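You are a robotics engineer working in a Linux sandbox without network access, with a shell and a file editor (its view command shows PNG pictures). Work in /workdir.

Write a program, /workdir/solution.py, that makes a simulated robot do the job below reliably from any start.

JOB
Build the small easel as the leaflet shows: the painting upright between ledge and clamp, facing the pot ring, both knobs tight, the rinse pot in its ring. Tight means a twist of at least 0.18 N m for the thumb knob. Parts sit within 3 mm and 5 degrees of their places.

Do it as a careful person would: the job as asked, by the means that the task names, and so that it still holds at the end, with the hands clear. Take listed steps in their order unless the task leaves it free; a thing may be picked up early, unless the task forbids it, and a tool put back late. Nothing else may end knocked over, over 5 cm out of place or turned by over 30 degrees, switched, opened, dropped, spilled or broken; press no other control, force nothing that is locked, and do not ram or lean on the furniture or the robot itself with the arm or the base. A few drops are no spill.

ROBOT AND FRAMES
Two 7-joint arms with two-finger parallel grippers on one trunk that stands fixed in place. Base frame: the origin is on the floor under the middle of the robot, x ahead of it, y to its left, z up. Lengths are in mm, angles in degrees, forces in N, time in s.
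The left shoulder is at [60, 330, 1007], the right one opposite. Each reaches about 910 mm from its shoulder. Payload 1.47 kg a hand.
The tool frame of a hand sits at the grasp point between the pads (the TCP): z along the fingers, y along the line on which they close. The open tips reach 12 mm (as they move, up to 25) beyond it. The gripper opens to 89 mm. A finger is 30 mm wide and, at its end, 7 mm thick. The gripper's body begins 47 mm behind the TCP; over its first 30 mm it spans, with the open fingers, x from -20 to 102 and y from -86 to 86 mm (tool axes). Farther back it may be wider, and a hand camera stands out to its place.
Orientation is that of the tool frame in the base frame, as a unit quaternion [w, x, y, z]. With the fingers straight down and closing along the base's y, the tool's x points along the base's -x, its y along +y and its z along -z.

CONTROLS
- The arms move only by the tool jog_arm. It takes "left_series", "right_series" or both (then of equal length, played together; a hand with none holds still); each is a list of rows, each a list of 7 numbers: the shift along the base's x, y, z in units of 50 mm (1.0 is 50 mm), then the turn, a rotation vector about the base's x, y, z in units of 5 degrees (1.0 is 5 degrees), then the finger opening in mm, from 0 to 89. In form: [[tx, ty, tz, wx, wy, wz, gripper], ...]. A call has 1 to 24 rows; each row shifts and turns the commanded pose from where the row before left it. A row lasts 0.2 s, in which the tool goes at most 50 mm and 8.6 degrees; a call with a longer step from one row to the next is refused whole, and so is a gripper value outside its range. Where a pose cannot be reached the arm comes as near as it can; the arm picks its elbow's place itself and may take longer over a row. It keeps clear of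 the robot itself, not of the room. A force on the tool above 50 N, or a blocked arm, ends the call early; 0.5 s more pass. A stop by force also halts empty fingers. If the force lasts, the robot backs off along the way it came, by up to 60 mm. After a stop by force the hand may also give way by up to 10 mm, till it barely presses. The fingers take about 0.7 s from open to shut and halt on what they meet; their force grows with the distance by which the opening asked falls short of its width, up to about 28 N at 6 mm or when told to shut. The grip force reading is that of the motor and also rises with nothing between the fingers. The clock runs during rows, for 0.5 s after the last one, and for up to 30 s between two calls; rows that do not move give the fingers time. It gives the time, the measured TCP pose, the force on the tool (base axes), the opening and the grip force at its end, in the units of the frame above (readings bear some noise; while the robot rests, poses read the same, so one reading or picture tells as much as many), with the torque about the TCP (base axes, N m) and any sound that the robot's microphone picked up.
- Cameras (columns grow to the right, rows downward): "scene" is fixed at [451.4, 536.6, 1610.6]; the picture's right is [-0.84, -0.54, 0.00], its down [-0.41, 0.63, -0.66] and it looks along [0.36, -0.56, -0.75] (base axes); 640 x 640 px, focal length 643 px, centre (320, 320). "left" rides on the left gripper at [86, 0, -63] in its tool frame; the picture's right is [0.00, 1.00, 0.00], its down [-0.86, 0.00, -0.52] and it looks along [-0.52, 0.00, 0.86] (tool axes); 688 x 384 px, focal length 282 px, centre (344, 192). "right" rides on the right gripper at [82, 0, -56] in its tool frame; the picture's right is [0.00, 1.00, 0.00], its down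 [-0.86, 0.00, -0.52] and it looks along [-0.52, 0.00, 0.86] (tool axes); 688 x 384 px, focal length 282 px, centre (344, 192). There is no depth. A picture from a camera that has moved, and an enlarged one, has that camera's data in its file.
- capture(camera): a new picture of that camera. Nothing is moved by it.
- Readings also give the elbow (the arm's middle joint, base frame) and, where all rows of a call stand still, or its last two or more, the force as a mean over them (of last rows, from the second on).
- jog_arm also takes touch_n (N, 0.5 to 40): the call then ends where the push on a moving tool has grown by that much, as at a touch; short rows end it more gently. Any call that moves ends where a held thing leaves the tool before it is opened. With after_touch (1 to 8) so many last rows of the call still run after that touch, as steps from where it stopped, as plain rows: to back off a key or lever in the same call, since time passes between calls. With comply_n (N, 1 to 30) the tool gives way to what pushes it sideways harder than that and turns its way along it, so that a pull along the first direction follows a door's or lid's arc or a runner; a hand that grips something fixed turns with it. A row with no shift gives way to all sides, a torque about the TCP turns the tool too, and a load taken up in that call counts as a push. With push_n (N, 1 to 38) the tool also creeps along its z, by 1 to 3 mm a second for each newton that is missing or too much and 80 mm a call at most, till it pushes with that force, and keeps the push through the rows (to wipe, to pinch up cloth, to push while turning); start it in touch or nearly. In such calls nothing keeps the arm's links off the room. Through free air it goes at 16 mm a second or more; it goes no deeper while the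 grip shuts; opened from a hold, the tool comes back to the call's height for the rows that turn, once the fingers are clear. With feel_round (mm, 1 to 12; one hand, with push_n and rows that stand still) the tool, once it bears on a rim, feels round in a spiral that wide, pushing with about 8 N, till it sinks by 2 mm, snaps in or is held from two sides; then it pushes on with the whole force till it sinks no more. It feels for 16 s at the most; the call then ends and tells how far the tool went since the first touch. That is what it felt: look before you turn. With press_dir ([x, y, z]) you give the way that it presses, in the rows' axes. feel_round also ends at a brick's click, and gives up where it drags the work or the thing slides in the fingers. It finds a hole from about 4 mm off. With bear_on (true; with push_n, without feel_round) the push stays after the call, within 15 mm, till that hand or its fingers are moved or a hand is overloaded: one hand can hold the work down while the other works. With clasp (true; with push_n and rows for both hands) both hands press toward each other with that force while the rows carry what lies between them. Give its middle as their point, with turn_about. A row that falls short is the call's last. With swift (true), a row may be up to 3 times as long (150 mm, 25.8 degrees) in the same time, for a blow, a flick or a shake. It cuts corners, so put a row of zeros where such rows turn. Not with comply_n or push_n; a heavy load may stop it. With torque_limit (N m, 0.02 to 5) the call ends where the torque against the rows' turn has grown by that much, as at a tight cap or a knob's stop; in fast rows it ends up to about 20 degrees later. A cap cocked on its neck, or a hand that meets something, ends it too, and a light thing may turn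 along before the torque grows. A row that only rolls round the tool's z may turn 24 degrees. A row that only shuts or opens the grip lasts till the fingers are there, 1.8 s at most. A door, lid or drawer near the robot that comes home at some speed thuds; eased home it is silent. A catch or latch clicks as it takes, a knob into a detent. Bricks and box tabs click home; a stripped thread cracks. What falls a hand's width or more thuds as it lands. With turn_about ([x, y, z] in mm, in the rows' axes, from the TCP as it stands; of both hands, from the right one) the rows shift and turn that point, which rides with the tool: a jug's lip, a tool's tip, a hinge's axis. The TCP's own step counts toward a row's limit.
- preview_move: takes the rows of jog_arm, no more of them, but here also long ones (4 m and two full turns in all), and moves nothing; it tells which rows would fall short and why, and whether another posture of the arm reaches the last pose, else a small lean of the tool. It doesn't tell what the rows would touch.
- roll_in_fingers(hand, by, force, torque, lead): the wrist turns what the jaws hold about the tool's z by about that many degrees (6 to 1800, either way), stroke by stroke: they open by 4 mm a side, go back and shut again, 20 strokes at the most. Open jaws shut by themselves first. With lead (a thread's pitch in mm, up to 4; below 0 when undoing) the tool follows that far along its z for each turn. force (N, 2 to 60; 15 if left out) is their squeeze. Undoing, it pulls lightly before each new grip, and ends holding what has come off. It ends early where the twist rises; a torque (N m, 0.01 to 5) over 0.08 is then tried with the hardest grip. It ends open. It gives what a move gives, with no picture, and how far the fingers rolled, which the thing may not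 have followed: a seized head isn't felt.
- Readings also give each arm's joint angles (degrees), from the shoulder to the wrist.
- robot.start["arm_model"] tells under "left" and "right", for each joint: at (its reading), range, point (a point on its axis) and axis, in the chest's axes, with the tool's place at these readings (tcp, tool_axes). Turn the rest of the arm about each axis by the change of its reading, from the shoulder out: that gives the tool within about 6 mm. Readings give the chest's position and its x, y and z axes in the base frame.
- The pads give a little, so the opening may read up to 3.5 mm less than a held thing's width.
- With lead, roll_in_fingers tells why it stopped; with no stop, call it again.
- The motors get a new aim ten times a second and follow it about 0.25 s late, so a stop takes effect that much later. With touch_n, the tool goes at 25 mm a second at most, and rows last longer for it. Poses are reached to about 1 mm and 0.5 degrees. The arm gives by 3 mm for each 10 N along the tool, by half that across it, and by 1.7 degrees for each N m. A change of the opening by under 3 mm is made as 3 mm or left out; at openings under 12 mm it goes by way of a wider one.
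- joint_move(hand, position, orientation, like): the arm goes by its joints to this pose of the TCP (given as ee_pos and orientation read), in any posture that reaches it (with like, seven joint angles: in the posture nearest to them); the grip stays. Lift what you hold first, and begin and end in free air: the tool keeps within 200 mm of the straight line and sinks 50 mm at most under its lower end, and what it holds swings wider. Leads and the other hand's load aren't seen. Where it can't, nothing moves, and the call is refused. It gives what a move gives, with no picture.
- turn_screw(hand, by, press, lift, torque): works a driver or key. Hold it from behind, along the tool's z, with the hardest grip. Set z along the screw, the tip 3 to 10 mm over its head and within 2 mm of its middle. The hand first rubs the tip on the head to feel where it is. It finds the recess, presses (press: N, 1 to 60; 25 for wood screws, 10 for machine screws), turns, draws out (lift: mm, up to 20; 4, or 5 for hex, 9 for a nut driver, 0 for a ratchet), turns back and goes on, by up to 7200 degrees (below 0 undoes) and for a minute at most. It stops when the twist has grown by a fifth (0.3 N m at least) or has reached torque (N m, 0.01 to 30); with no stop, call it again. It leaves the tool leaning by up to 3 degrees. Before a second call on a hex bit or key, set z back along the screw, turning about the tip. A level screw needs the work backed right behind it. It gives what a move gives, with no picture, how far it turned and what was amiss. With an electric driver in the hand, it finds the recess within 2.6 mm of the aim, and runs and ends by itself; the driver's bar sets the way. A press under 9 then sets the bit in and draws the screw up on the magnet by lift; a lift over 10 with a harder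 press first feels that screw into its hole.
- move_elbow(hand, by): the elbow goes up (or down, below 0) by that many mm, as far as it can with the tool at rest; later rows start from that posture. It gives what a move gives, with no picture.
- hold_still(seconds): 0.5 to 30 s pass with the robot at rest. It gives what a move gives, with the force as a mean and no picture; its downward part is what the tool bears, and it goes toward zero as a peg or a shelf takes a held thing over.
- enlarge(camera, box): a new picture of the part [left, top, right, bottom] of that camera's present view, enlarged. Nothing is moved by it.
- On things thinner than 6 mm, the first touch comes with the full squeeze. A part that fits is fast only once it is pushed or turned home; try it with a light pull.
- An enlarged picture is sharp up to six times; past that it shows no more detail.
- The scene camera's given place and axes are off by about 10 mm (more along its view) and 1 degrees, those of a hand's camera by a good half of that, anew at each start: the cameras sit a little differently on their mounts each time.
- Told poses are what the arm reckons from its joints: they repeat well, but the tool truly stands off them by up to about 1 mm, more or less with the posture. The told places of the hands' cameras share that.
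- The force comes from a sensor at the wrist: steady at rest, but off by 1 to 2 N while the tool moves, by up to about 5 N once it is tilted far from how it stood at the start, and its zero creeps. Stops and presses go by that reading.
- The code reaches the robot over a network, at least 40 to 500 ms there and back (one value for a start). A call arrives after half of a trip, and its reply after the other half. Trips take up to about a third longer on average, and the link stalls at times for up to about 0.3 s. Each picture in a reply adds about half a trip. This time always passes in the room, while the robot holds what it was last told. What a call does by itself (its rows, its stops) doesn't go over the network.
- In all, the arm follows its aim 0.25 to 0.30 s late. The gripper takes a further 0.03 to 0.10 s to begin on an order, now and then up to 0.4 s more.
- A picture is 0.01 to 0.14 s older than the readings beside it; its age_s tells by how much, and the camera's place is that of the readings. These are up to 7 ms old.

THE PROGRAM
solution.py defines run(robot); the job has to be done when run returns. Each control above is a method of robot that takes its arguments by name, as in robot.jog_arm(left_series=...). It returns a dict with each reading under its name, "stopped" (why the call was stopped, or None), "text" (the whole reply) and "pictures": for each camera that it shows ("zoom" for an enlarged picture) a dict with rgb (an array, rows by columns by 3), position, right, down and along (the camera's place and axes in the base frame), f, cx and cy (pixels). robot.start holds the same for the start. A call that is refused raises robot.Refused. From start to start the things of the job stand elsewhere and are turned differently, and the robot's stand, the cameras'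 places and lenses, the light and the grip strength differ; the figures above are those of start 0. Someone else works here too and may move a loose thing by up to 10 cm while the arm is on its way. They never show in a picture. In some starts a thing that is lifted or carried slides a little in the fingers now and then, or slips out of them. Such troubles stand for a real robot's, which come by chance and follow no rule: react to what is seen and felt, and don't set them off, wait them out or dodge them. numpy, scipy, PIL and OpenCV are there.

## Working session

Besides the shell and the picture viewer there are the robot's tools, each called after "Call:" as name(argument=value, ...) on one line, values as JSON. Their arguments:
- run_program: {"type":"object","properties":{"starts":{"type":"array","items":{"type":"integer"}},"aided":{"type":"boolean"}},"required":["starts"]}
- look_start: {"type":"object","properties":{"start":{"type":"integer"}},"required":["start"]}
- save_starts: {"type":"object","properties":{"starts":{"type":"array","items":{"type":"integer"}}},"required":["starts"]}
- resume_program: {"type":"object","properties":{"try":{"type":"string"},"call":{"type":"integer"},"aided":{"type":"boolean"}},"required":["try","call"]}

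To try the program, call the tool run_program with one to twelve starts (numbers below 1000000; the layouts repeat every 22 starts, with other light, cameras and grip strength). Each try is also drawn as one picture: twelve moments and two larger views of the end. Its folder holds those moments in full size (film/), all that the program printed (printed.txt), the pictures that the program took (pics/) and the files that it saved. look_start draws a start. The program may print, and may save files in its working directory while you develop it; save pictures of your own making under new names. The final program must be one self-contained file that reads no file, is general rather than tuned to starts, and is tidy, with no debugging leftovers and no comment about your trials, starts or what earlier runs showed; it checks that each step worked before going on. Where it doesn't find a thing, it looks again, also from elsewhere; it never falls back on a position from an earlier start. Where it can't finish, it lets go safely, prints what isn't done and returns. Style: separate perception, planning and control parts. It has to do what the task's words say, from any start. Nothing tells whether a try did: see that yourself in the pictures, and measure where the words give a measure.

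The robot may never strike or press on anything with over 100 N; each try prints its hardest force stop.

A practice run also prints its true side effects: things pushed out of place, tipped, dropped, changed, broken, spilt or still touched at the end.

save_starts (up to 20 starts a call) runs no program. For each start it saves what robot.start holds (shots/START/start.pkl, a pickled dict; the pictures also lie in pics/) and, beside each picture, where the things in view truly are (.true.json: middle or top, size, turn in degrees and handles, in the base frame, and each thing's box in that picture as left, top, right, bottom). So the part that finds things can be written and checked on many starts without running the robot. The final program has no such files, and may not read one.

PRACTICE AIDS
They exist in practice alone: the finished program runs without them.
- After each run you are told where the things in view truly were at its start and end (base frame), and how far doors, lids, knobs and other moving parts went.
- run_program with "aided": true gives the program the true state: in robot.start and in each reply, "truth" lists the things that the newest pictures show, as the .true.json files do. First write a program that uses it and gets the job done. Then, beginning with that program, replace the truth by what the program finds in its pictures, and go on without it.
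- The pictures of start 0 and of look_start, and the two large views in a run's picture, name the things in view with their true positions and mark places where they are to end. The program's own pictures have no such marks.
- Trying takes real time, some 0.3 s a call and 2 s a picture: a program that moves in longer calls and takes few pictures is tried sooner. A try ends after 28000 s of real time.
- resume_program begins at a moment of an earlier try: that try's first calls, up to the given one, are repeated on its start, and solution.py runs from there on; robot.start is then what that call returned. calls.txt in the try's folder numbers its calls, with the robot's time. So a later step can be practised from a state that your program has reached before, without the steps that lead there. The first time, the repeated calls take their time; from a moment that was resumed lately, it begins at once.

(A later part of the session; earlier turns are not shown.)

```bash
cd /workdir/dev; cat src/40_planning.py
```

```text
# ======================================================================================
# Planning: grasps, postures and free ways
# ======================================================================================
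Grasp = namedtuple("Grasp", "T width cost")             # T: the tool in the part's frame
Route = namedtuple("Route", "poses postures out cost")  # in to a seat, then out by the shift `out`
Move = namedtuple("Move", "arm thing grasp seat pick place cost hook", defaults=[None])
OPEN_TO_PICK, OPEN_TO_LEAVE = 22., 14.      # the fingers open this much beyond a part's width
LIFT = 55.
AWKWARD = 9.                # a move that costs more is better made in two stages
LEVEL = ("base", "pot")     # these are carried level


class Seat:
    """A pose that a part has or is to get, and the way into it as shifts from that pose."""

    def __init__(self, T, way=(Z * LIFT,), on_table=True, straight=False, guided=0.):
        self.T, self.way, self.on_table = T, list(way), on_table
        self.straight = straight    # the tool has to point along the part's axis
        self.guided = guided        # from this height down, the part runs on a mast or in a socket
        self.up = unit(way[-1])

    def turned(self, S):
        return Seat(self.T @ S, self.way, self.on_table, self.straight, self.guided)

    def shifts(self, spacing=45.):
        return spread(self.way + [np.zeros(3)], spacing)


def seat_for(world, kind, number):
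    """The seat of a part on the easel as it now stands; there are two each for some kinds."""
    base = world.one("base").T
    if kind == "pot":
        return Seat(base @ RING, [Z * 40, Z * 20], False)
    if kind == "mast":
        T = (base @ MAST_FRAME @ shift(MAST_X * (1, -1)[number], 0, -17) @ turn(X, -MAST_PLAY)
             @ shift(z=-16.7))
        return Seat(T, [T[:3, 2] * 62, T[:3, 2] * 41], False, guided=15)
    masts = {mast.place: mast.T for mast in world.all("mast") if mast.mounted}
    feet, marks = (np.array([apply(masts[k], Z * z) for k in (0, 1)])
                   for z in (0, max(HEIGHTS[kind], MAST_WOOD)))
    if kind in ("spacer", "knob"):
        feet, marks = feet[[number]], marks[[number]]
    up = unit(marks.mean(0) - feet.mean(0))
    T = frame(feet.mean(0) + up * HEIGHTS[kind], base[:3, 1], up)
    if kind == "painting":
        return Seat(T @ shift(y=-18), [up * 35 - T[:3, 1] * 25, up * 15], False)
    clear = MAST_TIP + 6 - HEIGHTS[kind]
    return Seat(T, [up * (clear + 16), up * clear], False, kind == "knob",
                MAST_WOOD - 13 - HEIGHTS[kind])


def entry_of(thing, seat):
    """The point to look at when a part is about to go into its seat."""
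    middle = apply(seat.T, thing.shape.middle) + seat.way[-1]
    return middle - seat.up * dict(mast=130, painting=50).get(thing.kind, 15)


def cheapest(moves):
    return min(filter(None, moves), key=lambda move: move.cost, default=None)


def spread(points, spacing):
    """Points along a broken line, its corners included."""
    return np.array([points[0]] + [a + (b - a) * t for a, b in zip(points, points[1:]) for t in
                                   np.linspace(0, 1, int(norm(b - a) / spacing) + 2)[1:]])


def padded(balls):
    """Balls with a margin that grows with their size: the fingers are known best."""
    return balls + np.clip(balls[..., 3:] * .3, 1.5, 12) * [0, 0, 0, 1]


def strain(q):
    """How awkward postures are."""
    beyond = np.maximum(0, np.maximum(EASY_LOW - q, q - EASY_HIGH))
    across = np.maximum(0, q[..., 0] - 55) * (q[..., 1] > -10)     # the elbow is before the chest
    folded = np.clip(15 - q[..., 5], 0, 60)                         # the wrist is bent backward
    return (((beyond / 13) ** 2).sum(-1) + (across / 20) ** 2 + (folded / 40) ** 2
            + (q[..., 2] / 90) ** 2 + (q[..., 4] / 200) ** 2)


def stretch_cost(arm, T):
    """A quick guess at the strain of tool poses, from the wrist's distance alone."""
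    axis = T[..., :3, 2]
    v = arm.shoulder - T[..., :3, 3] + (LINKS[5, 2] + LINKS[6, 2]) * axis
    far = np.hypot((v * axis).sum(-1), norm(np.cross(v, axis), axis=-1) + LINKS[5, 0])
    cost = (np.maximum(far - 600, 0) / 25) ** 2 + (np.maximum(330 - far, 0) / 40) ** 2
    return np.where(far < 646, cost, np.inf)


def grasps_of(shape, arm, grips=None):
    """The ways to hold a part, rated by how much of the pads bears and how far from its middle."""
    grasps = []
    for axis, width, points in grips or shape.grips:
        tip = finger_tip(width)
        around = frame((0, 0, 0), Z if abs(axis[2]) < .9 else X, axis)
        aims = [around[:3, :3] @ heading(angle) for angle in np.arange(0, 360, 7.5)]
        T = np.array([frame((0, 0, 0), side * axis, aim) for aim in aims for side in (-1, 1)])
        T = np.concatenate([moved(T, point - (tip - depth) * T[:, :3, 2])
                            for point in points for depth in (-11, -8, -4, 0, 4, 8, 13)])
        pads = np.array([(x, 0, tip - z, 0) for x in np.arange(-14, 15, 2)
                         for z in np.arange(1, 32, 2)], float)
        spots = carried(T, pads)[..., :3]
        bears = box_distances(spots, shape.boxes).min(-1) < 0
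        count = np.maximum(bears.sum(1), 1)
        lever = norm((spots * bears[..., None]).sum(1) / count[:, None] - shape.middle, axis=1)
        aside = (pads[:, 0] * bears).sum(1) / count
        cost = (1 + (lever / 70) ** 2) * 100 / count + (aside / 8) ** 2
        if shape.round:     # the pads have to bear across the part's axis
            inner = (np.abs(pads[:, 0]) < 11) & (pads[:, 2] < tip - 4)
            count *= (bears & inner & (norm(spots[..., :2], axis=-1) < 1.5)).any(1)
        body = arm.hand_balls(width)
        free = clearance(carried(T, padded(body[body[:, 2] < tip - 45])), shape.boxes) > 0
        grasps += [Grasp(T[k], width, cost[k]) for k in np.flatnonzero(free & (count >= 28))]
    return grasps


class Planner:
    """Works out where the arms can go in the world as it is believed to be."""

    def __init__(self, world):
        self.world = world
        self.known_grasps = {}
        self.refused = {hand: [] for hand in HANDS}     # postures, each with the other arm's
        self.missed = []                                # tool poses at which a grip failed
        self.chance = np.random.default_rng(0)

    def grasps(self, thing):
        if thing.kind not in self.known_grasps:
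            self.known_grasps[thing.kind] = grasps_of(thing.shape, self.world.arms["left"])
        return self.known_grasps[thing.kind]

    def bar(self, arm, q):
        self.refused[arm.name].append(np.r_[q, self.world.arms[OTHER[arm.name]].q])

    def barred(self, arm, q):
        """Which of the postures q (..., 7) the robot has refused with the other arm as it is."""
        refused = np.reshape(self.refused[arm.name], (-1, 14))
        still = np.abs(refused[:, 7:] - self.world.arms[OTHER[arm.name]].q).max(1) < 12
        return (np.abs(q[..., None, :] - refused[still, :7]).max(-1) < 12).any(-1)

    def ways_out(self, seat, T):
        """Shifts by which open hands at the poses T might leave a seat."""
        up = np.broadcast_to(seat.up, T[..., :3, 2].shape)
        if seat.on_table:
            return [up * LIFT]
        back = -T[..., :3, 2]
        aside = back - up * (back * up).sum(-1, keepdims=True)
        return [back * 60, unit(unit(aside) + .5 * up) * 65]

    def rate_hands(self, arm, thing, seat, grasps):
        """For each grasp, a guess at the cost of the hand at a seat, and its best way out."""
        others = self.world.boxes(without=[thing])
        everything = others + thing.boxes(seat.T)
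        T = seat.T @ np.array([grasp.T for grasp in grasps])
        widths = np.array([grasp.width for grasp in grasps])
        shifts = seat.shifts(25.)
        cost = stretch_cost(arm, moved(T[:, None], shifts[[0, -1]])).max(1)
        misses = sum((norm(T[:, :3, 3] - M[:3, 3], axis=1) < 12) & (T[:, :3, 2] @ M[:3, 2] > .97)
                     for M in self.missed) * seat.on_table
        cost = np.where((T[:, 2, 2] > .3) | (misses > 1), np.inf, cost + 2 * misses)
        if seat.straight:   # turned so that the wrist has half a turn of screwing before it
            away = unit(seat.T[:3, 3] - arm.shoulder)
            cost[(T[:, :3, 2] @ seat.T[:3, 2] > -.999) | (T[:, :3, 1] @ away < .5)] = np.inf
        outs = np.zeros((len(T), 3))
        for width in set(widths):
            shut = padded(arm.hand_balls(width))
            opened = padded(arm.hand_balls(width + (OPEN_TO_PICK if seat.on_table else OPEN_TO_LEAVE)))
            left = np.flatnonzero(np.isfinite(cost) & (widths == width))
            room = np.full(len(T), 99.)
            for balls, v, boxes in [(shut, shifts[-1], others), (opened, shifts[-1], everything)] + [
                    (shut, v, others) for v in shifts[:-1]]:
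                if len(left):
                    room[left] = np.minimum(room[left], clearance(carried(moved(T[left], v), balls), boxes))
                    cost[left[room[left] < 0]] = np.inf
                    left = left[room[left] >= 0]
            best = np.full(len(left), -np.inf)
            for out in self.ways_out(seat, T[left]) if len(left) else []:
                gaps = [clearance(carried(moved(T[left], out * t), opened), everything)
                        for t in (.2, .45, .7, 1)]
                usable = (np.min(gaps, 0) >= 0) & np.isfinite(stretch_cost(arm, moved(T[left], out)))
                better = usable & (gaps[-1] > best)
                best[better], outs[left[better]] = gaps[-1][better], out[better]
            cost[left] += np.where(best > 4, .5 / (1 + room[left]), np.inf)
        return cost, outs

    def chain(self, arm, poses, near=None):
        """The best postures along tool poses, and their cost; None where there are none."""
        def worth(q):
            return strain(q) + (0 if near is None else (np.abs(q - near).max(-1) / 160) ** 2)
        q = arm.inverse(poses[0])
        q = q[~self.barred(arm, q)]
        q = q[np.argsort(worth(q))[:60:5]]
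        if not len(q):
            return None
        chains, fine = [], np.ones(len(q), bool)
        for T in poses:
            q, arrived = arm.follow(q, T)
            fine &= arrived & ((q > JOINT_LOW + 4) & (q < JOINT_HIGH - 4)).all(1) & (q[:, 3] > 27)
            if not fine.any():
                return None
            chains.append(q)
        chains = np.stack(chains, 1)[fine]
        room = clearance(padded(arm.link_balls(chains))[..., 3:, :], self.world.boxes()).min(1)
        cost = worth(chains[:, 0]) / 2 + strain(chains).max(1) / 2 + 8 / (4 + np.maximum(room, 0))
        cost[(room < 0) | (chains[:, 0, 3] > 150) | (chains[:, 0, 5] > 120)] = np.inf
        return (chains[cost.argmin()], cost.min()) if np.isfinite(cost.min()) else None

    def route(self, arm, seat, G, out, near=None):
        """The postures for going into a seat, with the tool at G in the part's frame, and out."""
        poses = moved(seat.T @ G, np.vstack([seat.shifts(), out / 2, out]))
        found = self.chain(arm, poses, near)
        return found and Route(poses, found[0], out, found[1])

    def options(self, arm, thing, seat, grasps):
        """Every (cost, grasp, way out) that suits the hand at a seat, best first."""
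        cost, outs = self.rate_hands(arm, thing, seat, grasps)
        return sorted(((cost[k] + grasps[k].cost, grasps[k], outs[k])
                       for k in np.flatnonzero(np.isfinite(cost))), key=lambda option: option[0])

    def direct_move(self, thing, seat, origin=None, grasps=None, turns=None, enough=8):
        """The best way to bring a part into a seat with one grasp, or None."""
        origin, pairs = origin or Seat(thing.T), []
        for arm in self.world.arms.values():
            picks = self.options(arm, thing, origin, grasps or self.grasps(thing))[:400]
            for S in (turns or thing.shape.same) if picks else []:
                goal = seat.turned(S)
                cost, outs = self.rate_hands(arm, thing, goal, [pick[1] for pick in picks])
                pairs += [(picks[k][0] + cost[k], arm, picks[k][1], goal, picks[k][2], outs[k])
                          for k in np.flatnonzero(np.isfinite(cost))]
        moves, tried = [], []
        for guess, arm, grasp, goal, up, out in sorted(pairs, key=lambda pair: pair[0]):
            ends = np.r_[(origin.T @ grasp.T)[:3, :3].ravel(), (goal.T @ grasp.T)[:3, :3].ravel(),
                         grasp.T[:3, 3] / 150, arm.sense]
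            if tried and norm(np.array(tried) - ends, axis=1).min() < .2:
                continue
            tried.append(ends)
            pick = self.route(arm, origin, grasp.T, up)
            place = pick and self.route(arm, goal, grasp.T, out, near=pick.postures[-1])
            if place:
                halfway = arm.forward((pick.postures[-1] + place.postures[0]) / 2)[0]
                swerve = apart(halfway, blend(pick.poses[-1], place.poses[0], .5))[1]
                cost = guess + pick.cost + place.cost + (swerve / (15 if thing.kind in LEVEL else 70)) ** 2
                moves.append(Move(arm, thing, grasp, goal, pick, place, cost))
            if len(moves) >= enough or len(tried) >= 60:
                break
        return cheapest(moves)

    def adjusting(self, thing, seat):
        """The move that takes hold of a mounted part and sets it right in its seat, or None."""
        lifted = [seat.up * 3]
        return self.direct_move(thing, Seat(seat.T, lifted, False, seat.straight),
                                Seat(thing.T, lifted, False), turns=[np.eye(4)])

    def nudging(self, spot, way, slants):
        """An arm and its route for touching a spot with its shut fingers, or None.

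        The tip moves along `way`, and the tool slants from that by one of the given angles.
        """
        side, boxes, options = frame((0, 0, 0), Z, way), self.world.boxes(), []
        T = np.array([side @ turn(heading(azimuth), slant) @ turn(Z, roll) for slant in slants
                      for azimuth in range(0, 360 if slant else 1, 30) for roll in range(0, 360, 15)])
        T = T[T[:, 2, 2] < 0]
        for arm in self.world.arms.values():
            balls = arm.hand_balls(0)
            tips = carried(T, balls[balls[:, 3] < 4])
            tips = tips[..., :3] + tips[..., 3:] * way
            ahead = tips @ way
            leading = (ahead > ahead.max(1, keepdims=True) - .1)[..., None]
            on = moved(T, spot - (tips * leading).sum(1) / leading.sum(1))
            poses = moved(on[:, None], np.outer((-35, 0), way))
            room = clearance(carried(poses, padded(balls[balls[:, 3] > 4])), boxes).min(1)
            cost = stretch_cost(arm, poses).max(1) + 6 / np.maximum(room, 1e-3)
            for k in np.argsort(cost)[:30]:
                found = cost[k] < 20 and self.chain(arm, poses[k], near=arm.q)
                if found:
                    options.append((arm, Route(poses[k], found[0], -35 * way, cost[k] + found[1])))
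        return min(options, key=lambda option: option[1].cost, default=None)

    def placing(self, arm, seat):
        """The move that brings what an arm holds into a seat, or None."""
        grasp = Grasp(inv(arm.in_hand), arm.gap, 0.)
        for cost, _, out in self.options(arm, arm.held, seat, [grasp]):
            place = self.route(arm, seat, grasp.T, out, near=arm.q)
            return place and Move(arm, arm.held, grasp, seat, None, place, cost + place.cost)
        return None

    def spare_places(self, thing, most=30):
        """Poses on free parts of the table, those in easy reach of both arms and off its edge first."""
        shape, boxes = thing.shape, self.world.boxes(without=[thing])[1:]
        spots = grid((self.world.table_edge + 50, -520), (800, 340), 20)
        reach = np.max([norm(spots - arm.shoulder, axis=1) for arm in self.world.arms.values()], 0)
        rests = shape.rests[ANY_WAY if shape.rest_like(thing.T) and thing.kind != "painting" else USUAL_WAY]
        places = []
        for spot in spots[np.argsort(reach + np.maximum(0, self.world.table_edge + 110 - spots[:, 0]))]:
            T = (pose(spot) @ turn(Z, self.chance.uniform(0, 360))
                 @ rests[self.chance.integers(len(rests)) * (len(places) % 2)])
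            balls = carried(T, shape.balls)
            if (balls[:, 0].min() > self.world.table_edge + 25 and clearance(balls, boxes) > 30
                    and all(sum(apart(T, other)) > 50 for other in places)):
                places.append(T)
                if len(places) == most:
                    break
        return places

    def relay(self, thing, seat, limit=np.inf):
        """A move to a place from which a part can be brought to its seat at a cost within the limit."""
        def uprightness(T):
            return max((T @ S)[2, :3] @ thing.shape.rests[0][2, :3] for S in thing.shape.same)
        righting = None
        for T in self.spare_places(thing):
            first = self.direct_move(thing, Seat(T), enough=3)
            second = first and self.direct_move(thing, seat, Seat(T), enough=3)
            if second and max(first.cost, second.cost) < limit:
                return first
            if first and uprightness(T) > uprightness(thing.T) + .5:
                righting = righting or first
        return righting

    def putting_down(self, arm):
        """A move that sets down what an arm holds on a free part of the table, or None."""
        places = self.spare_places(arm.held, 120)
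        for drop, T, S in itertools.product((0, 5, 12), places, arm.held.shape.same):
            move = self.placing(arm, Seat(moved(T @ S, Z * drop)))
            if move:
                return move._replace(seat=Seat(T @ S))
        return None

    def towing(self, base):
        """A move that drags the base by its ring toward the robot, or None."""
        boxes = self.world.boxes(without=[base])[1:]
        grasps = grasps_of(base.shape, self.world.arms["left"], RING_GRIPS)
        goals = [moved(base.T, (-60, y, 0)) for y in (0, 10, -10, 20, -20)]
        goal = max(goals, key=lambda T: min(clearance(carried(T, base.shape.balls), boxes), 15))
        return self.direct_move(base, Seat(goal), grasps=grasps)

    def hook(self, move, front, tilt):
        """The route on which the far finger tips the painting forward into a move's grasp."""
        arm, T, G = move.arm, move.thing.T, move.grasp.T
        others, best = self.world.boxes(without=[move.thing]), None
        dip = 130 - apply(G, [(x, 0, finger_tip(50)) for x in (-16, 16)])[:, 2].min()
        corner = shift(0, -front * 8.5, 130)
        for pitch, gap in itertools.product(tilt + np.arange(0, 36, 6), (44, 56, 68, 80)):
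            start = (T @ corner @ turn(X, -front * pitch) @ inv(corner)
                     @ moved(G, (0, front * (gap / 2 - 11), dip - 17)))
            poses = [moved(start, Z * z) for z in (LIFT, 25, 10)]
            poses = np.array(poses + [blend(start, move.pick.poses[-3], t) for t in np.linspace(0, 1, 5)]
                             + list(move.pick.poses[-2:]))
            hand = carried(poses, arm.hand_balls(gap))
            if clearance(hand[:4], move.thing.boxes()).min() > 1.5 and clearance(hand, others).min() > 10:
                found = self.chain(arm, poses, near=move.pick.postures[0])
                if found and (not best or found[1] + pitch / 30 + gap / 60 < best[0].cost):
                    best = Route(poses, found[0], move.pick.out, found[1] + pitch / 30 + gap / 60), gap
        return best

    def tilting_move(self, painting, seat):
        """The move for a painting that is out of reach till it is tipped forward with its stand."""
        to_robot = self.world.arms["right"].shoulder - painting.middle
        front = np.sign(to_robot @ painting.T[:3, 1])
        pivot, moves = shift(0, front * 35, -STAND_FOOT), []
        for tilt in range(6, 33, 4):
            T = painting.T @ pivot @ turn(X, -front * tilt) @ inv(pivot)
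            move = self.direct_move(painting, seat, Seat(T, [T[:3, 2] * LIFT]), enough=4)
            hook = move and self.hook(move, front, tilt)
            if hook:
                cost = move.cost - move.pick.cost + hook[0].cost + tilt / 8
                moves.append(move._replace(pick=hook[0], hook=hook[1], cost=cost))
        return cheapest(moves)

    def next_move(self, things, seat):
        """The best move that brings one of the things into the seat, or else nearer to that."""
        def best(plan, *limit):
            return cheapest(plan(thing, seat, *limit) for thing in things)
        move = best(self.direct_move)
        if things[0].kind == "painting":
            move = move or best(self.tilting_move)
        elif move and move.cost > AWKWARD:
            move = best(self.relay, AWKWARD - 3) or move
        move = move or best(self.relay)
        if not move:
            raise Trouble(f"the {things[0].kind} cannot be reached")
        return move
```

```bash
cd /workdir/dev; cat src/45_ways.py src/50_control.py
```

```text
    def room(self, arm, q):
        """The least gap that an arm and its load have in the postures q (n, 7)."""
        hand = carried(arm.forward(q)[0], arm.load_balls())
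        balls = np.concatenate([arm.link_balls(q)[:, 3:], hand], 1)
        other = self.world.arms[OTHER[arm.name]].balls()
        return np.minimum(clearance(balls, self.world.boxes()),
                          gap_between(balls[:, balls[0, :, 3] > 7], other[other[:, 3] > 7]) - 15)

    def via_postures(self, arm, ends, extra):
        """Postures to pass through: round both ends, along the tool's straight line, and by chance."""
        found = []
        for q in ends:
            T = arm.forward(q)[0]
            inward = unit((arm.shoulder - T[:3, 3]) * [1, 1, 0])
            for v in (Z, Z + inward, inward + Z / 3, -T[:3, 2]):
                at = np.array([q])
                for distance in (40, 80, 130, 190, 260):
                    at, arrived = arm.follow(at, moved(T, unit(v) * distance))
                    if not arrived[0]:
                        break
                    found.append(at[0])
            found += [q + np.array([0, -lift, 0, bend, 0, wrist, 0])
                      for lift in (15, 30, 45) for bend in (-10, 15) for wrist in (0, lift - bend)]
        mix = self.chance.uniform(0, 1, (extra, 1)) + self.chance.normal(0, .25, (extra, 7))
        found += list(ends[0] + (ends[1] - ends[0]) * mix + self.chance.normal(0, 16, (extra, 7))
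                      + [0, -8, 0, 0, 0, 0, 0])
        A, B = arm.forward(np.array(ends))[0]
        marks = [(t, Z * lift) for t in (.2, .35, .5, .65, .8) for lift in (10, 50, 110, 190)]
        marks += [(t, self.chance.uniform((-200, -200, 0), (100, 200, 0)) + Z * self.chance.exponential(90))
                  for t in self.chance.uniform(0, 1, extra)]
        for t, aside in marks:
            q = arm.inverse(moved(blend(A, B, t), aside))
            found += list(q[np.argsort(norm(q - ends[0] - (ends[1] - ends[0]) * t, axis=1))[:1]])
        q = np.array(found)
        q = q[((q > JOINT_LOW + 5) & (q < JOINT_HIGH - 5)).all(1) & (q[:, 5] < 118)
              & (q[:, 3] > 32) & (q[:, 3] < 150) & ~self.barred(arm, q)]
        return q[self.room(arm, q) > 15]

    def leg_cost(self, arm, a, b, margin):
        """What a straight move in the joints costs beyond its length; infinite if it is not free."""
        for spacing in (9, 1.5):
            t = np.linspace(0, 1, int(np.abs(b - a).max() / spacing) + 3)[:, None]
            q = a + (b - a) * t
            T = arm.forward(q)[0]
            p, room = T[:, :3, 3], self.room(arm, q)
            wanted = np.minimum(margin, np.minimum(room[0] - 2 + .15 * norm(p - p[0], axis=1),
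                                                   room[-1] - 2 + .15 * norm(p - p[-1], axis=1)))
            if ((room < wanted).any() or p[:, 2].min() < min(p[0, 2], p[-1, 2]) - 40
                    or norm(p - p[0] - (p[-1] - p[0]) * t, axis=1).max() > 180
                    or self.barred(arm, q[np.abs(q - a).max(1) > 15]).any()):
                return np.inf
        cost = 2 * max(0, 30 - np.percentile(room, 30))
        if arm.held:    # should it slip, it is to land on the table, and from no great height
            load = (T @ arm.in_hand @ np.r_[arm.held.shape.middle, 1])[:, :3]
            outside = np.maximum(0, self.world.table_edge + 60 + (load[:, 2] - TABLE_Z) / 6 - load[:, 0])
            cost += outside.mean() * np.abs(b - a).max() / 15 + outside.max() / 2
            cost += .5 * max(0, load[:, 2].max() - max(load[0, 2], load[-1, 2]))
            cost += 3 * max(0, 10 - q[:, 5].min())
            if arm.held.kind in LEVEL:
                cost += 300 * max(0, .9 - (T @ arm.in_hand)[:, 2, 2].min())
        return cost

    def way(self, arm, goal):
        """Postures that lead from where the arm is to the goal by free straight moves, or None."""
        for extra, margin in ((20, 22), (60, 18), (160, 12)):
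            q = np.vstack([arm.q, goal, self.via_postures(arm, [arm.q, goal], extra)])
            weights = 45 + norm((q[:, None] - q) * [1, 1, .8, .8, .5, .5, .3], axis=-1)
            checked = np.eye(len(q), dtype=bool)
            while True:
                spent = (checked.sum() - len(q)) / (2 * (250 + 5 * extra))
                guessed = np.where(checked, weights, weights * (1 + 3 * spent) if spent < 1 else np.inf)
                before = dijkstra(np.where(np.isfinite(guessed), guessed, 0), indices=0,
                                  return_predecessors=True)[1]
                if before[1] < 0:
                    break
                nodes = [1]
                while nodes[0]:
                    nodes.insert(0, before[nodes[0]])
                legs = [(i, j) for i, j in zip(nodes, nodes[1:]) if not checked[i, j]]
                if not legs:
                    return q[nodes[1:]]
                for i, j in legs:
                    weights[i, j] = weights[j, i] = weights[i, j] + self.leg_cost(arm, q[i], q[j], margin)
                    checked[i, j] = checked[j, i] = True
        return None

    def escape(self, arm):
        """The shift that best takes a hand away from what is close round it, or None if it is free."""
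        boxes, balls, back = self.world.boxes(), arm.load_balls(), -arm.T[:3, 2]
        if clearance(carried(arm.T, balls), boxes) > 15:
            return None

        def worth(v):
            poses = moved(arm.T, np.outer((.2, .45, .7, 1), v))
            gaps = clearance(carried(poses, balls), boxes)
            return gaps[-1] + 10 * np.minimum(gaps, 0).sum() - min(stretch_cost(arm, poses[-1]), 200)
        return max(60 * unit([back, back + Z, Z, unit(back * [1, 1, 0]) + Z / 2]), key=worth)

    def aiming(self, arm, target, toward, distance, roll=0., dip=20.):
        """The tool pose whose camera sees the target from that side, `dip` off the tool's axis."""
        z = -unit(toward)
        up = Z if abs(z[2]) < .97 else unit((target - arm.shoulder) * [1, 1, 0])
        R = (frame((0, 0, 0), np.cross(z, up), z) @ turn(Z, roll) @ turn(Y, dip))[:3, :3]
        return pose(target - z * distance - R @ arm.lens[:3, 3], R)

    def route_balls(self, arm, route, gap=FULL_GAP):
        """Balls that cover an arm all along a route."""
        balls = np.concatenate([arm.link_balls(route.postures),
                                carried(route.poses, arm.hand_balls(gap))], 1).reshape(-1, 4)
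        return balls[balls[:, 3] > 7]

    def lookout(self, arm, target, worth, distances=(300,), avoid=None, elevations=(20, 35, 50, 70)):
        """The best posture from which the arm's camera sees the target.

        `worth` rates a camera pose; the arm keeps off the balls `avoid`.
        """
        poses = np.array([self.aiming(arm, target, heading(azimuth) + Z * np.tan(np.radians(elevation)),
                                      distance, roll, dip)
                          for azimuth in range(0, 360, 20) for elevation in elevations
                          for distance in distances
                          for roll, dip in ((0, 25), (-50, 25), (50, 25), (0, 10))])
        cost, hand = stretch_cost(arm, poses), arm.load_balls()
        poses, cost = poses[cost < 2], cost[cost < 2]
        balls = carried(poses, hand[hand[:, 3] > 7])
        free = clearance(balls, self.world.boxes()) > 40
        if avoid is not None:
            free &= gap_between(balls, avoid) > 45
        rated = sorted(((c / 2 - worth(T @ arm.lens), k) for k, (T, c) in enumerate(zip(poses, cost))
                        if free[k]))
        best = (np.inf, None)
        for guess, k in rated[:60]:
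            if guess > best[0] - .2:
                break
            found = self.chain(arm, [poses[k]], near=arm.q)
            if found and guess + found[1] / 2 < best[0]:
                links = arm.link_balls(found[0][0])
                if avoid is None or gap_between(links, avoid) > 35:
                    best = (guess + found[1] / 2, found[0][0])
        return best[1]

    def watching(self, move):
        """The posture in which the other arm best sees a move's end and is out of its way; or None."""
        arm, seat = move.arm, move.seat
        target, T = entry_of(move.thing, seat), move.place.poses[0]
        hand = np.vstack([carried(T, arm.hand_balls(move.grasp.width)),
                          arm.link_balls(move.place.postures[0])])
        boxes = self.world.solids(without=[move.thing])
        points = target + np.array(list(itertools.product((-25, 0, 25), repeat=3)))
        own = unit(apply(T @ arm.lens, (0, 0, 0)) - target)

        def worth(C):
            v = unit(C[:3, 3] - target)
            return (4 * (1 - hidden(points, C[:3, 3], boxes, hand).mean())
                    + 1.5 * norm(np.cross(v, own)) - 1.5 * abs(v[2] - .45))
        avoid = np.vstack([self.route_balls(arm, move.place), arm.balls()]
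                          + ([self.route_balls(arm, move.pick)] if move.pick else [])
                          + ([np.r_[apply(T, Z * -95), 115]] if seat.straight else []))
        return self.lookout(self.world.arms[OTHER[arm.name]], target, worth, (280, 350), avoid)

    def working_places(self, base):
        """Free places for the base, best first, from which both arms reach all along the masts."""
        others = [thing for thing in self.world.things if thing is not base]
        boxes = [b for thing in others for b in thing.boxes()]
        handles = np.array([np.r_[thing.middle, 8 if thing.shape.radius > 60 else 20]
                            for thing in others if not thing.mounted])
        rim = apply(shift(z=8), [(x, y, 0) for x in np.linspace(-120, 120, 25) for y in (-92, 92)]
                    + [(x, y, 0) for x in (-120, -60, 0, 60, 120) for y in np.linspace(-92, 92, 19)])
        rated = []
        for x, y, yaw in itertools.product(range(575, 636, 10), range(-140, -39, 6), range(0, 31, 5)):
            T = shift(x, y, TABLE_Z) @ turn(Z, yaw)
            edge = apply(T, rim)
            room = box_distances(edge, boxes).min()
            elbow_room = (box_distances(handles[:, :3], base.boxes(T)).min(1) - handles[:, 3]).min()
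            overhang = self.world.table_edge - edge[:, 0].min()
            far_knob = T @ MAST_FRAME @ shift(MAST_X, 4, MAST_TIP + 25) @ turn(X, 179)
            cost = (3 * min(stretch_cost(arm, far_knob) for arm in self.world.arms.values())
                    + ((x - 600) / 15) ** 2 + ((y + 75) / 25) ** 2 + ((yaw - 23) / 8) ** 2
                    + (max(0, 16 - room) / 4) ** 2 + (max(0, 36 - elbow_room) / 5) ** 2
                    + (max(0, overhang - 10) / 12) ** 2)
            if room > 6 and np.isfinite(cost):
                rated.append((cost, T))
        return [T for _, T in sorted(rated, key=lambda place: place[0])]


# ======================================================================================
# Control
# ======================================================================================
REST = np.array([-10, -20, 0, 125, 0, 50, 0.])      # a posture above and short of the table


class Refusal(Trouble):
    """The robot would not take an order."""


def tool_pose(reply, hand):
    w, x, y, z = reply[hand + "_orientation"]
    return pose(reply[hand + "_ee_pos"], Rotation.from_quat([x, y, z, w]).as_matrix())


class Control:
    """Sends orders to the robot and keeps the world's arms up to date."""

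    def __init__(self, robot):
        self.robot, start = robot, robot.start
        self.world = World({
            hand: Arm(hand, start["arm_model"][hand], start["chest position"],
                      inv(tool_pose(start, hand)) @ camera_pose(start["pictures"][hand]))
            for hand in HANDS})
        self.planner = Planner(self.world)
        self.asked_gap = dict.fromkeys(HANDS, FULL_GAP)
        self.note(start)

    def note(self, reply):
        for hand, arm in self.world.arms.items():
            if hand + "_ee_pos" in reply:
                arm.T, arm.q = tool_pose(reply, hand), np.array(reply[hand + "_joint angles"])
                arm.gap = float(np.clip(reply[hand + "_finger_gap"], 0, FULL_GAP))
                arm.force = np.array(reply[hand + "_wrist_force"])
                if arm.held:
                    arm.held.T = arm.T @ arm.in_hand

    def call(self, name, **arguments):
        try:
            reply = getattr(self.robot, name)(**arguments)
        except self.robot.Refused as refusal:
            raise Refusal(f"{name} refused: {refusal}") from None
        self.note(reply)
        for arm in self.world.arms.values():
            if arm.lost_hold():
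                raise Trouble(f"the {arm.held.kind} slipped out of the {arm.name} hand")
        return reply

    def go(self, arm, goal, room=None):
        """Moves an arm through free air to a posture; the other arm makes way where it must.

        `room` is balls that cover what the arm needs there.
        """
        other = self.world.arms[OTHER[arm.name]]
        if room is None:
            room = np.vstack([arm.link_balls(goal), carried(arm.forward(goal)[0], arm.load_balls())])
        if gap_between(other.balls(), room) < 25:
            self.travel(other, REST)
        if not (self.travel(arm, goal) or self.travel(other, REST) and self.travel(arm, goal)):
            raise Trouble(f"no free way for the {arm.name} arm")

    def travel(self, arm, goal):
        """Follows a free way to a posture; tells whether there was one."""
        for _ in range(4):
            way = [] if np.abs(goal - arm.q).max() < 1 else self.planner.way(arm, goal)
            if way is not None and all(self.swing(arm, q) for q in way):
                return True
            if way is None or self.planner.barred(arm, goal):
                break
        return False

    def swing(self, arm, q):
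        """Moves straight in the joints, by halves if it is refused; tells whether the arm got there."""
        T = arm.forward(q)[0]
        x, y, z, w = Rotation.from_matrix(T[:3, :3]).as_quat()
        try:
            reply = self.call("joint_move", hand=arm.name, position=T[:3, 3].tolist(),
                              orientation=[w, x, y, z], like=q.tolist())
        except Refusal:
            if np.abs(q - arm.q).max() > 30:
                return self.swing(arm, (arm.q + q) / 2) and self.swing(arm, q)
            self.planner.bar(arm, q)
            return False
        if reply["stopped"]:
            raise Trouble(f"the {arm.name} arm was stopped: {reply['stopped']}")
        return np.abs(arm.q - q).max() < 15

    def rows(self, arm, rows, **options):
        """Plays rows of (shift, turn, opening); tells why they were cut short, if they were."""
        for k in range(0, len(rows), 24):
            series = (np.array(rows[k:k + 24]) / [50, 50, 50, 5, 5, 5, 1]).tolist()
            reply = self.call("jog_arm", **{arm.name + "_series": series}, **options)
            if reply["stopped"]:
                return reply["stopped"]
        return None

    def glide(self, arm, *poses, pace=20., gap=None, **options):
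        """Moves the tool along straight lines through the poses, `pace` mm to a row."""
        if gap is not None:
            self.asked_gap[arm.name] = float(np.clip(gap, 0, FULL_GAP))
        rows = []
        for A, B in zip((arm.T,) + poses, poses):
            step = step_between(A, B)
            n = int(max(norm(step[:3]) / pace, norm(step[3:]) / min(pace / 2, 7))) + 1
            rows += [np.r_[step / n, self.asked_gap[arm.name]]] * n
        return self.rows(arm, rows, **options)

    def grip(self, arm, gap):
        self.asked_gap[arm.name] = float(np.clip(gap, 0, FULL_GAP))
        self.rows(arm, [np.r_[np.zeros(6), self.asked_gap[arm.name]]])

    def close_on(self, arm, thing, grasp):
        """Shuts the fingers on a part; they centre and square it. Tells whether they hold it."""
        off = step_between(np.eye(4), inv(thing.T @ grasp.T) @ arm.T) * [1, 0, 1, 0, 1, 0]
        self.grip(arm, 0)
        if not -(9 if thing.kind == "painting" else 3.5) < arm.gap - grasp.width < 3:
            return False
        arm.held, arm.held_gap, arm.in_hand = thing, arm.gap, inv(grasp.T @ twist(off))
        thing.T, thing.place = arm.T @ arm.in_hand, None
        return True

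    def release(self, arm, gap):
        arm.held = None
        self.grip(arm, gap)
```

```bash
cd /workdir/dev; cat src/60_eyes.py
```

```text
# ======================================================================================
# Looking: takes the pictures and keeps the world's things where they show them
# ======================================================================================
TABLE_AREA = (490, -640), (1000, 480)
# How far the parts that do not keep to their seats may shift and turn, in their own axes.
PLAY = dict(mast=(0, 0, 0, .3, .3, 1), painting=(2.5, 1.5, 0, 1.5, 0, 1), clamp=(.7, .7, .2, 5, 0, 1))


class Eyes:
    """Knows from where to look, and what to make of the views."""

    def __init__(self, control):
        self.control, self.world, self.planner = control, control.world, control.planner
        self.first_pictures = control.robot.start["pictures"]
        self.used = {hand: [] for hand in HANDS}    # camera poses that were looked from

    def whole(self, camera, picture=None):
        picture = picture or self.control.call("capture", camera=camera)["pictures"][camera]
        view = View(picture, camera, self.world)
        colour = view.measure_table()
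        if colour is not None:
            view.table_colour = self.world.table_colours[camera] = colour
        return view

    def close_up(self, camera, point, size):
        """An enlarged view round a point, about `size` mm high."""
        picture, arm = self.first_pictures[camera], self.world.arms.get(camera)
        C = arm.T @ arm.lens if arm else camera_pose(picture) @ self.world.lens_errors[camera]
        local, full = apply(inv(C), point), np.array(np.shape(picture["rgb"])[1::-1])
        share = size * picture["f"] / max(local[2], 1) / full[1]
        if share > .9:
            return self.whole(camera)
        half = full / 2 * max(share, 1 / 6)
        middle = np.clip(local[:2] / local[2] * picture["f"] + full / 2, half, full - half)
        corners = np.r_[middle - half, middle + half].round().astype(int).tolist()
        reply = self.control.call("enlarge", camera=camera, box=corners)
        return View(reply["pictures"]["zoom"], camera, self.world)

    def move_to_see(self, hand, points, distances, elevations, without=()):
        """Brings a hand's camera where it sees the points from a new side; tells whether it could."""
        arm, target = self.world.arms[hand], points.mean(0)
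        boxes, balls = self.world.solids(without), self.world.arms[OTHER[hand]].balls()
        steepness = np.sin(np.radians(np.median(elevations)))

        def worth(C):
            novelty = min([apart(C, E)[1] + apart(C, E)[0] / 8 for E in self.used[hand][-4:]] + [60])
            return (novelty / 20 - 4 * abs(unit(C[:3, 3] - target)[2] - steepness)
                    - 4 * hidden(points, C[:3, 3], boxes, balls).mean())
        q = self.planner.lookout(arm, target, worth, distances, balls + [0, 0, 0, 20], elevations)
        if q is None or not self.control.travel(arm, q):
            return False
        self.used[hand].append(arm.T @ arm.lens)
        return True

    def look_down(self, hand, spot, distances):
        """Views of a spot on the table: one, or none."""
        points = grid(np.subtract(spot, 60), np.add(spot, 61), 30, TABLE_Z + 10)
        return [self.whole(hand)] if self.move_to_see(hand, points, distances, (45, 60, 75)) else []

    def look_at(self, things, poses):
        """Views of parts on the easel that may have any of the poses."""
        points = np.vstack([apply(T, some(thing.shape.balls[:, :3], 8)) for thing, T in zip(things, poses)])
        middle, span = points.mean(0), max(norm(np.ptp(points, axis=0)) * 1.2, 160)
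        views = [self.close_up(hand, middle, span) for hand in HANDS
                 if self.move_to_see(hand, points, (320, 390), (20, 35, 50), things)]
        return views + [self.close_up("scene", middle, span + 200)]

    def look_round(self):
        """Views of the table's middle and views of its two halves."""
        middle, halves, scene = [], [], self.whole("scene")
        spots = dict(left=[(680, 230), (620, 180)], right=[(740, -400), (660, -380)])
        halves += self.look_down("right", spots["right"][0], (380, 440))
        for hand, spot in (("left", spots["left"][0]), ("right", spots["right"][1])):
            for distance in (300, 370, 330):
                middle += self.look_down(hand, (690, -100), (distance,))
            halves += self.look_down(hand, spot, (380, 440))
        halves += self.look_down("left", spots["left"][1], (380, 440))
        return middle, [scene] + halves

    def survey(self):
        """Finds how the cameras sit and where everything lies."""
        world = self.world
        at_start = [self.whole(camera, picture) for camera, picture in self.first_pictures.items()]
        for arm in world.arms.values():
            self.control.grip(arm, 15)
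        for _ in range(3):
            middle, views = self.look_round()
            base = calibrate(world, [view for view in middle + views[:1] if view.table_colour is not None])
            if base:
                break
        else:
            raise Trouble("the base is not to be seen")
        for view in at_start + views:
            view.first = view.told @ world.lens_errors[view.camera]
        world.things, base.place = [base], 0
        world.table_edge = find_table_edge([view for view in at_start + views + middle
                                            if view.table_colour is not None])
        views += middle[::3]
        world.things += search(views, ["leaflet"], grid((780, -100), (1200, 400), 16), world.things)
        self.add_missing(views, grid(*TABLE_AREA))
        parts = [thing for thing in world.things if thing.kind not in ("leaflet", "stand")]
        fit_lenses(world, list({id(view): view for view in views + middle}.values()),
                   [on_table(thing, 3, 3) for thing in parts], (2, 1.5, 1, 1))
        self.find_missing()
        world.unseen = []

    def add_missing(self, views, spots, rests=USUAL_WAY):
        """Searches the views for the parts that are not yet found."""
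        on_plate = box_distances(spots + Z * 5, self.world.one("base").boxes()[:1])[:, 0] < 0
        spots = spots + np.outer(on_plate, Z * PLATE)
        for kinds in self.world.missing():
            for thing in search(views, kinds, spots, self.world.things, rests):
                self.world.things.append(thing)
                if thing.kind == "painting" and not self.world.all("stand"):
                    self.world.things.append(Thing("stand", thing.T @ shift(z=-STAND_FOOT)))

    def find_missing(self, near=None):
        """Looks again, from new sides, for the parts that are not found: first near a given point."""
        if near is not None and self.world.missing():
            near = np.clip(near[:2], np.add(TABLE_AREA[0], 60), (820, 330))
            views = [view for hand in HANDS for view in self.look_down(hand, near, (330, 420, 520))]
            views.append(self.close_up("scene", np.r_[near, TABLE_Z], 500))
            self.add_missing(views, grid(np.maximum(near - 200, TABLE_AREA[0]), near + 200), ANY_WAY)
        for x in (620, 780):
            if self.world.missing():
                views = []
                for hand, y in (("left", 260), ("right", -420), ("left", 20), ("right", -200)):
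                    views += self.look_down(hand, (x, y), (380, 460))
                views.append(self.whole("scene"))
                self.add_missing(views, grid(*TABLE_AREA), ANY_WAY)

    def relocate(self, thing, views, radius):
        """Sets a standing thing to its best match within the radius; tells whether there is one."""
        known = self.world.standing(without=[thing] + self.world.all("stand") * (thing.kind == "painting"))
        if thing.kind == "base":
            known = [other for other in known if not other.mounted]
        screens = [b for other in known for b in solids_of(other.shape, other.T)]
        screens += self.world.solids(without=self.world.standing())
        middle, k = thing.middle, thing.shape.rest_like(thing.T)
        spots = grid(middle - radius, middle + radius + 1, 6 if radius < 60 else 9)
        options = [judge(views, on_table(thing, 4, 4), screens, .7)]
        options += finds(views, thing.kind, spots, known, slice(k, k + 1), most=3)
        best = max(options, key=lambda find: find.weight + .03 * (find is options[0]))
        if best.quality < FOUND:
            return False
        T = min((best.thing.T @ S for S in thing.shape.same), key=lambda T: apart(T, thing.T)[1])
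        if thing.shape.round:
            T = frame(T[:3, 3], thing.T[:3, 1], T[:3, 2])
        change = T @ inv(thing.T)
        for other in self.world.things:
            if (other is thing or thing.kind == "base" and other.mounted or thing.kind == "painting"
                    and other.kind == "stand" and norm(other.middle - thing.middle) < 80):
                other.T = change @ other.T
        return True

    def refresh(self, views, without=()):
        """Checks that the things in view still stand where they did, and follows those that do not."""
        for thing in self.world.standing(without):
            if thing.kind == "base" or not (thing.mounted or thing.kind in ("stand", "leaflet")):
                find = judge(views, on_table(thing, 3, 3), self.world.solids(without=[thing]), .7)
                if find.share > .35 and find.quality < .3:
                    self.relocate(thing, views, 130)

    def before_pick(self, arm, thing):
        """Finds exactly where the part under a hand lies."""
        views = [self.whole(arm.name), self.whole("scene")]
        self.refresh(views, without=[thing])
        if not (self.relocate(thing, views, 30) or self.relocate(thing, views, 130)):
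            if thing.kind != "base":
                self.world.things.remove(thing)
            raise Trouble(f"the {thing.kind} is not where it was")
        if thing.kind == "mast":
            self.find_stud(thing, views[:1])

    def find_stud(self, mast, views):
        """Turns the belief about a mast round if the views show the stud at its other end."""
        views = views + [self.close_up("scene", apply(mast.T, Z * z), 120) for z in (0, MAST_WOOD)]
        shares = []
        for T in (mast.T, mast.T @ END_FOR_END):
            model = Model(Thing("mast", T), (Freedom(.7, .7, 1, 0, 0, 0), T))
            model.shape = STUD
            fit(views, [model], self.world.solids(), (1.5, 1))
            shares.append((model.support * model.seen + .4 * 15) / (model.seen + 15))
        if shares[1] > shares[0] + .12:
            mast.T = mast.T @ END_FOR_END

    def between_fingers(self, arm, thing):
        """Whether a part is still there now that the hand has come down on it."""
        model = on_table(thing, 2, 2)
        fit([self.whole(arm.name)], [model], self.world.solids(without=[thing]), (2, 1.2))
        return model.support > .3 or model.seen < 15

    def views_of(self, point, size, arm):
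        """Views of a point by the easel: from the working arm, the other arm and the scene camera."""
        base = self.world.one("base")
        span = norm(point - base.middle) + 260
        return [self.whole(arm.name), self.close_up(OTHER[arm.name], point, size),
                self.close_up("scene", (point + base.middle) / 2, span)]

    def easel_models(self):
        """Models of the mounted parts; they slide together, lean together, and each has its play."""
        base = self.world.one("base")
        slide = Freedom(3, 3, .8, .1, .1, 1), pose(base.middle)
        lean = Freedom(0, 0, 0, .3, .3, .5), base.T @ MAST_FRAME
        models = [Model(base, slide)]
        for thing in self.world.things:
            if thing.mounted and thing is not base:
                pivot = Z * 17 if thing.kind == "mast" else thing.shape.middle
                play = Freedom(*PLAY.get(thing.kind, (.9, .9, .5, 1, 1, 1.5))), thing.T @ pose(pivot)
                on_masts = thing.kind not in ("pot", "spacer", "ledge")
                models.append(Model(thing, play, *[lean] * on_masts, slide))
        return models

    def fit_easel(self, views, extra=()):
        """Fits the easel, and further models, to the views; gives the models with the base first."""
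        screens = self.world.solids(without=[thing for thing in self.world.things if thing.mounted]
                                    + [model.thing for model in extra])
        for _ in range(2):
            for view in views[1:]:
                view.links = [(Freedom(.6, .6, .6, .06, .06, .06), view.first)]
            base, *parts = self.easel_models()
            fit(views, [base, *parts, *extra], screens)
            for model in parts:
                if model.thing.kind not in PLAY:
                    del model.links[0]
            if base.support > .45 or base.seen < 40:
                return [base, *parts, *extra]
            if not self.relocate(base.thing, views, 130):
                break
        raise Trouble("the easel is not where it was")

    def after_slide(self, thing, shape, views, F, sizes):
        """The pose that best suits a part which may have slid and turned about the frame F."""
        screens = self.world.solids(without=[thing])
        samples = [some(shape.edges[in_sight(view, shape, thing.T, screens)], 160) for view in views]
        poses, scores = climb(lambda poses, slack: edge_match(views, samples, poses, slack),
                              np.repeat(thing.T[None], 8, 0), F[:3, :3], apply(inv(thing.T), F[:3, 3]),
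                              sizes, 5, 40)
        return poses[scores.argmax()]

    def before_placing(self, arm, point):
        """Finds exactly how a hand holds its part, and how the easel stands to it."""
        thing = arm.held
        shape = SQUEEZED_PAINTING if thing.kind == "painting" else thing.shape
        views = self.views_of(point, 170 if shape.radius < 60 or thing.kind == "mast" else 260, arm)
        small = shape.radius < 30       # such a part shows little of itself between the fingers
        swivel = .3 if small else 3
        fits = []
        slid = self.after_slide(thing, shape, views, arm.T @ shift(z=15), (7, 0, 7, 0, 3 * swivel, 0))
        for T in (thing.T, slid):
            model = Model(thing, (Freedom(3, .4, 3, min(swivel, .6), swivel, .6), arm.T))
            model.first, model.shape = T, shape
            fits.append(self.fit_easel(views, [model]))
        models = fits[1] if fits[1][-1].support > fits[0][-1].support + .03 else fits[0]
        for model in models[:-1]:
            model.thing.T = model.T
        if models[-1].support < (.25 if small else FOUND) and models[-1].seen > 25:
            raise Trouble(f"the {thing.kind} is not seen in the hand")
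        thing.T = models[-1].T
        if thing.kind == "mast":
            self.find_stud(thing, views[:2])
        arm.in_hand = inv(arm.T) @ thing.T

    def examine(self, views, things):
        """Finds how the easel stands; gives those of the things that are in view and yet not seen."""
        for thing in things:
            if thing.kind == "painting":
                thing.T = self.after_slide(thing, thing.shape, views, thing.T, (4, 0, 0, 0, 0, 0))
        models = self.fit_easel(views)
        for model in models:
            model.thing.T = model.T
        return [model.thing for model in models
                if model.thing in things and model.support < .35 and model.seen > 40]

    def after_placing(self, arm, thing):
        """Finds how a part that a hand has just left sits; tells whether it is seen there."""
        views = self.views_of(thing.middle, max(120, 2.4 * thing.shape.radius), arm)
        return not self.examine(views, [thing])

    def inspect(self, things):
        """Takes a good look at mounted parts; gives those that are not in their places."""
        return self.examine(self.look_at(things, [thing.T for thing in things]), things)

    def find_on_easel(self, kind, number):
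        """Looks for a lost part in its seat, or caught on the way down to it."""
        seat = seat_for(self.world, kind, number)
        thing, screens = Thing(kind, seat.T), self.world.solids()
        poses = moved(seat.T, np.outer(np.arange(0, norm(seat.way[-1]) - 8, 4), seat.up))
        views = self.look_at([thing] * 2, poses[[0, -1]])
        options = []
        for T in poses:
            play = Freedom(1.5, 1.5, 2, 4, 4, 2), pose(apply(T, thing.shape.middle))
            options.append(judge(views, Model(Thing(kind, T), play), screens, .7))
        best = max(options, key=lambda find: find.quality)
        if best.quality > .55:
            thing.place = number
            if norm(best.thing.middle - thing.middle) > 5:
                thing.T = best.thing.T
            self.world.things.append(thing)
```

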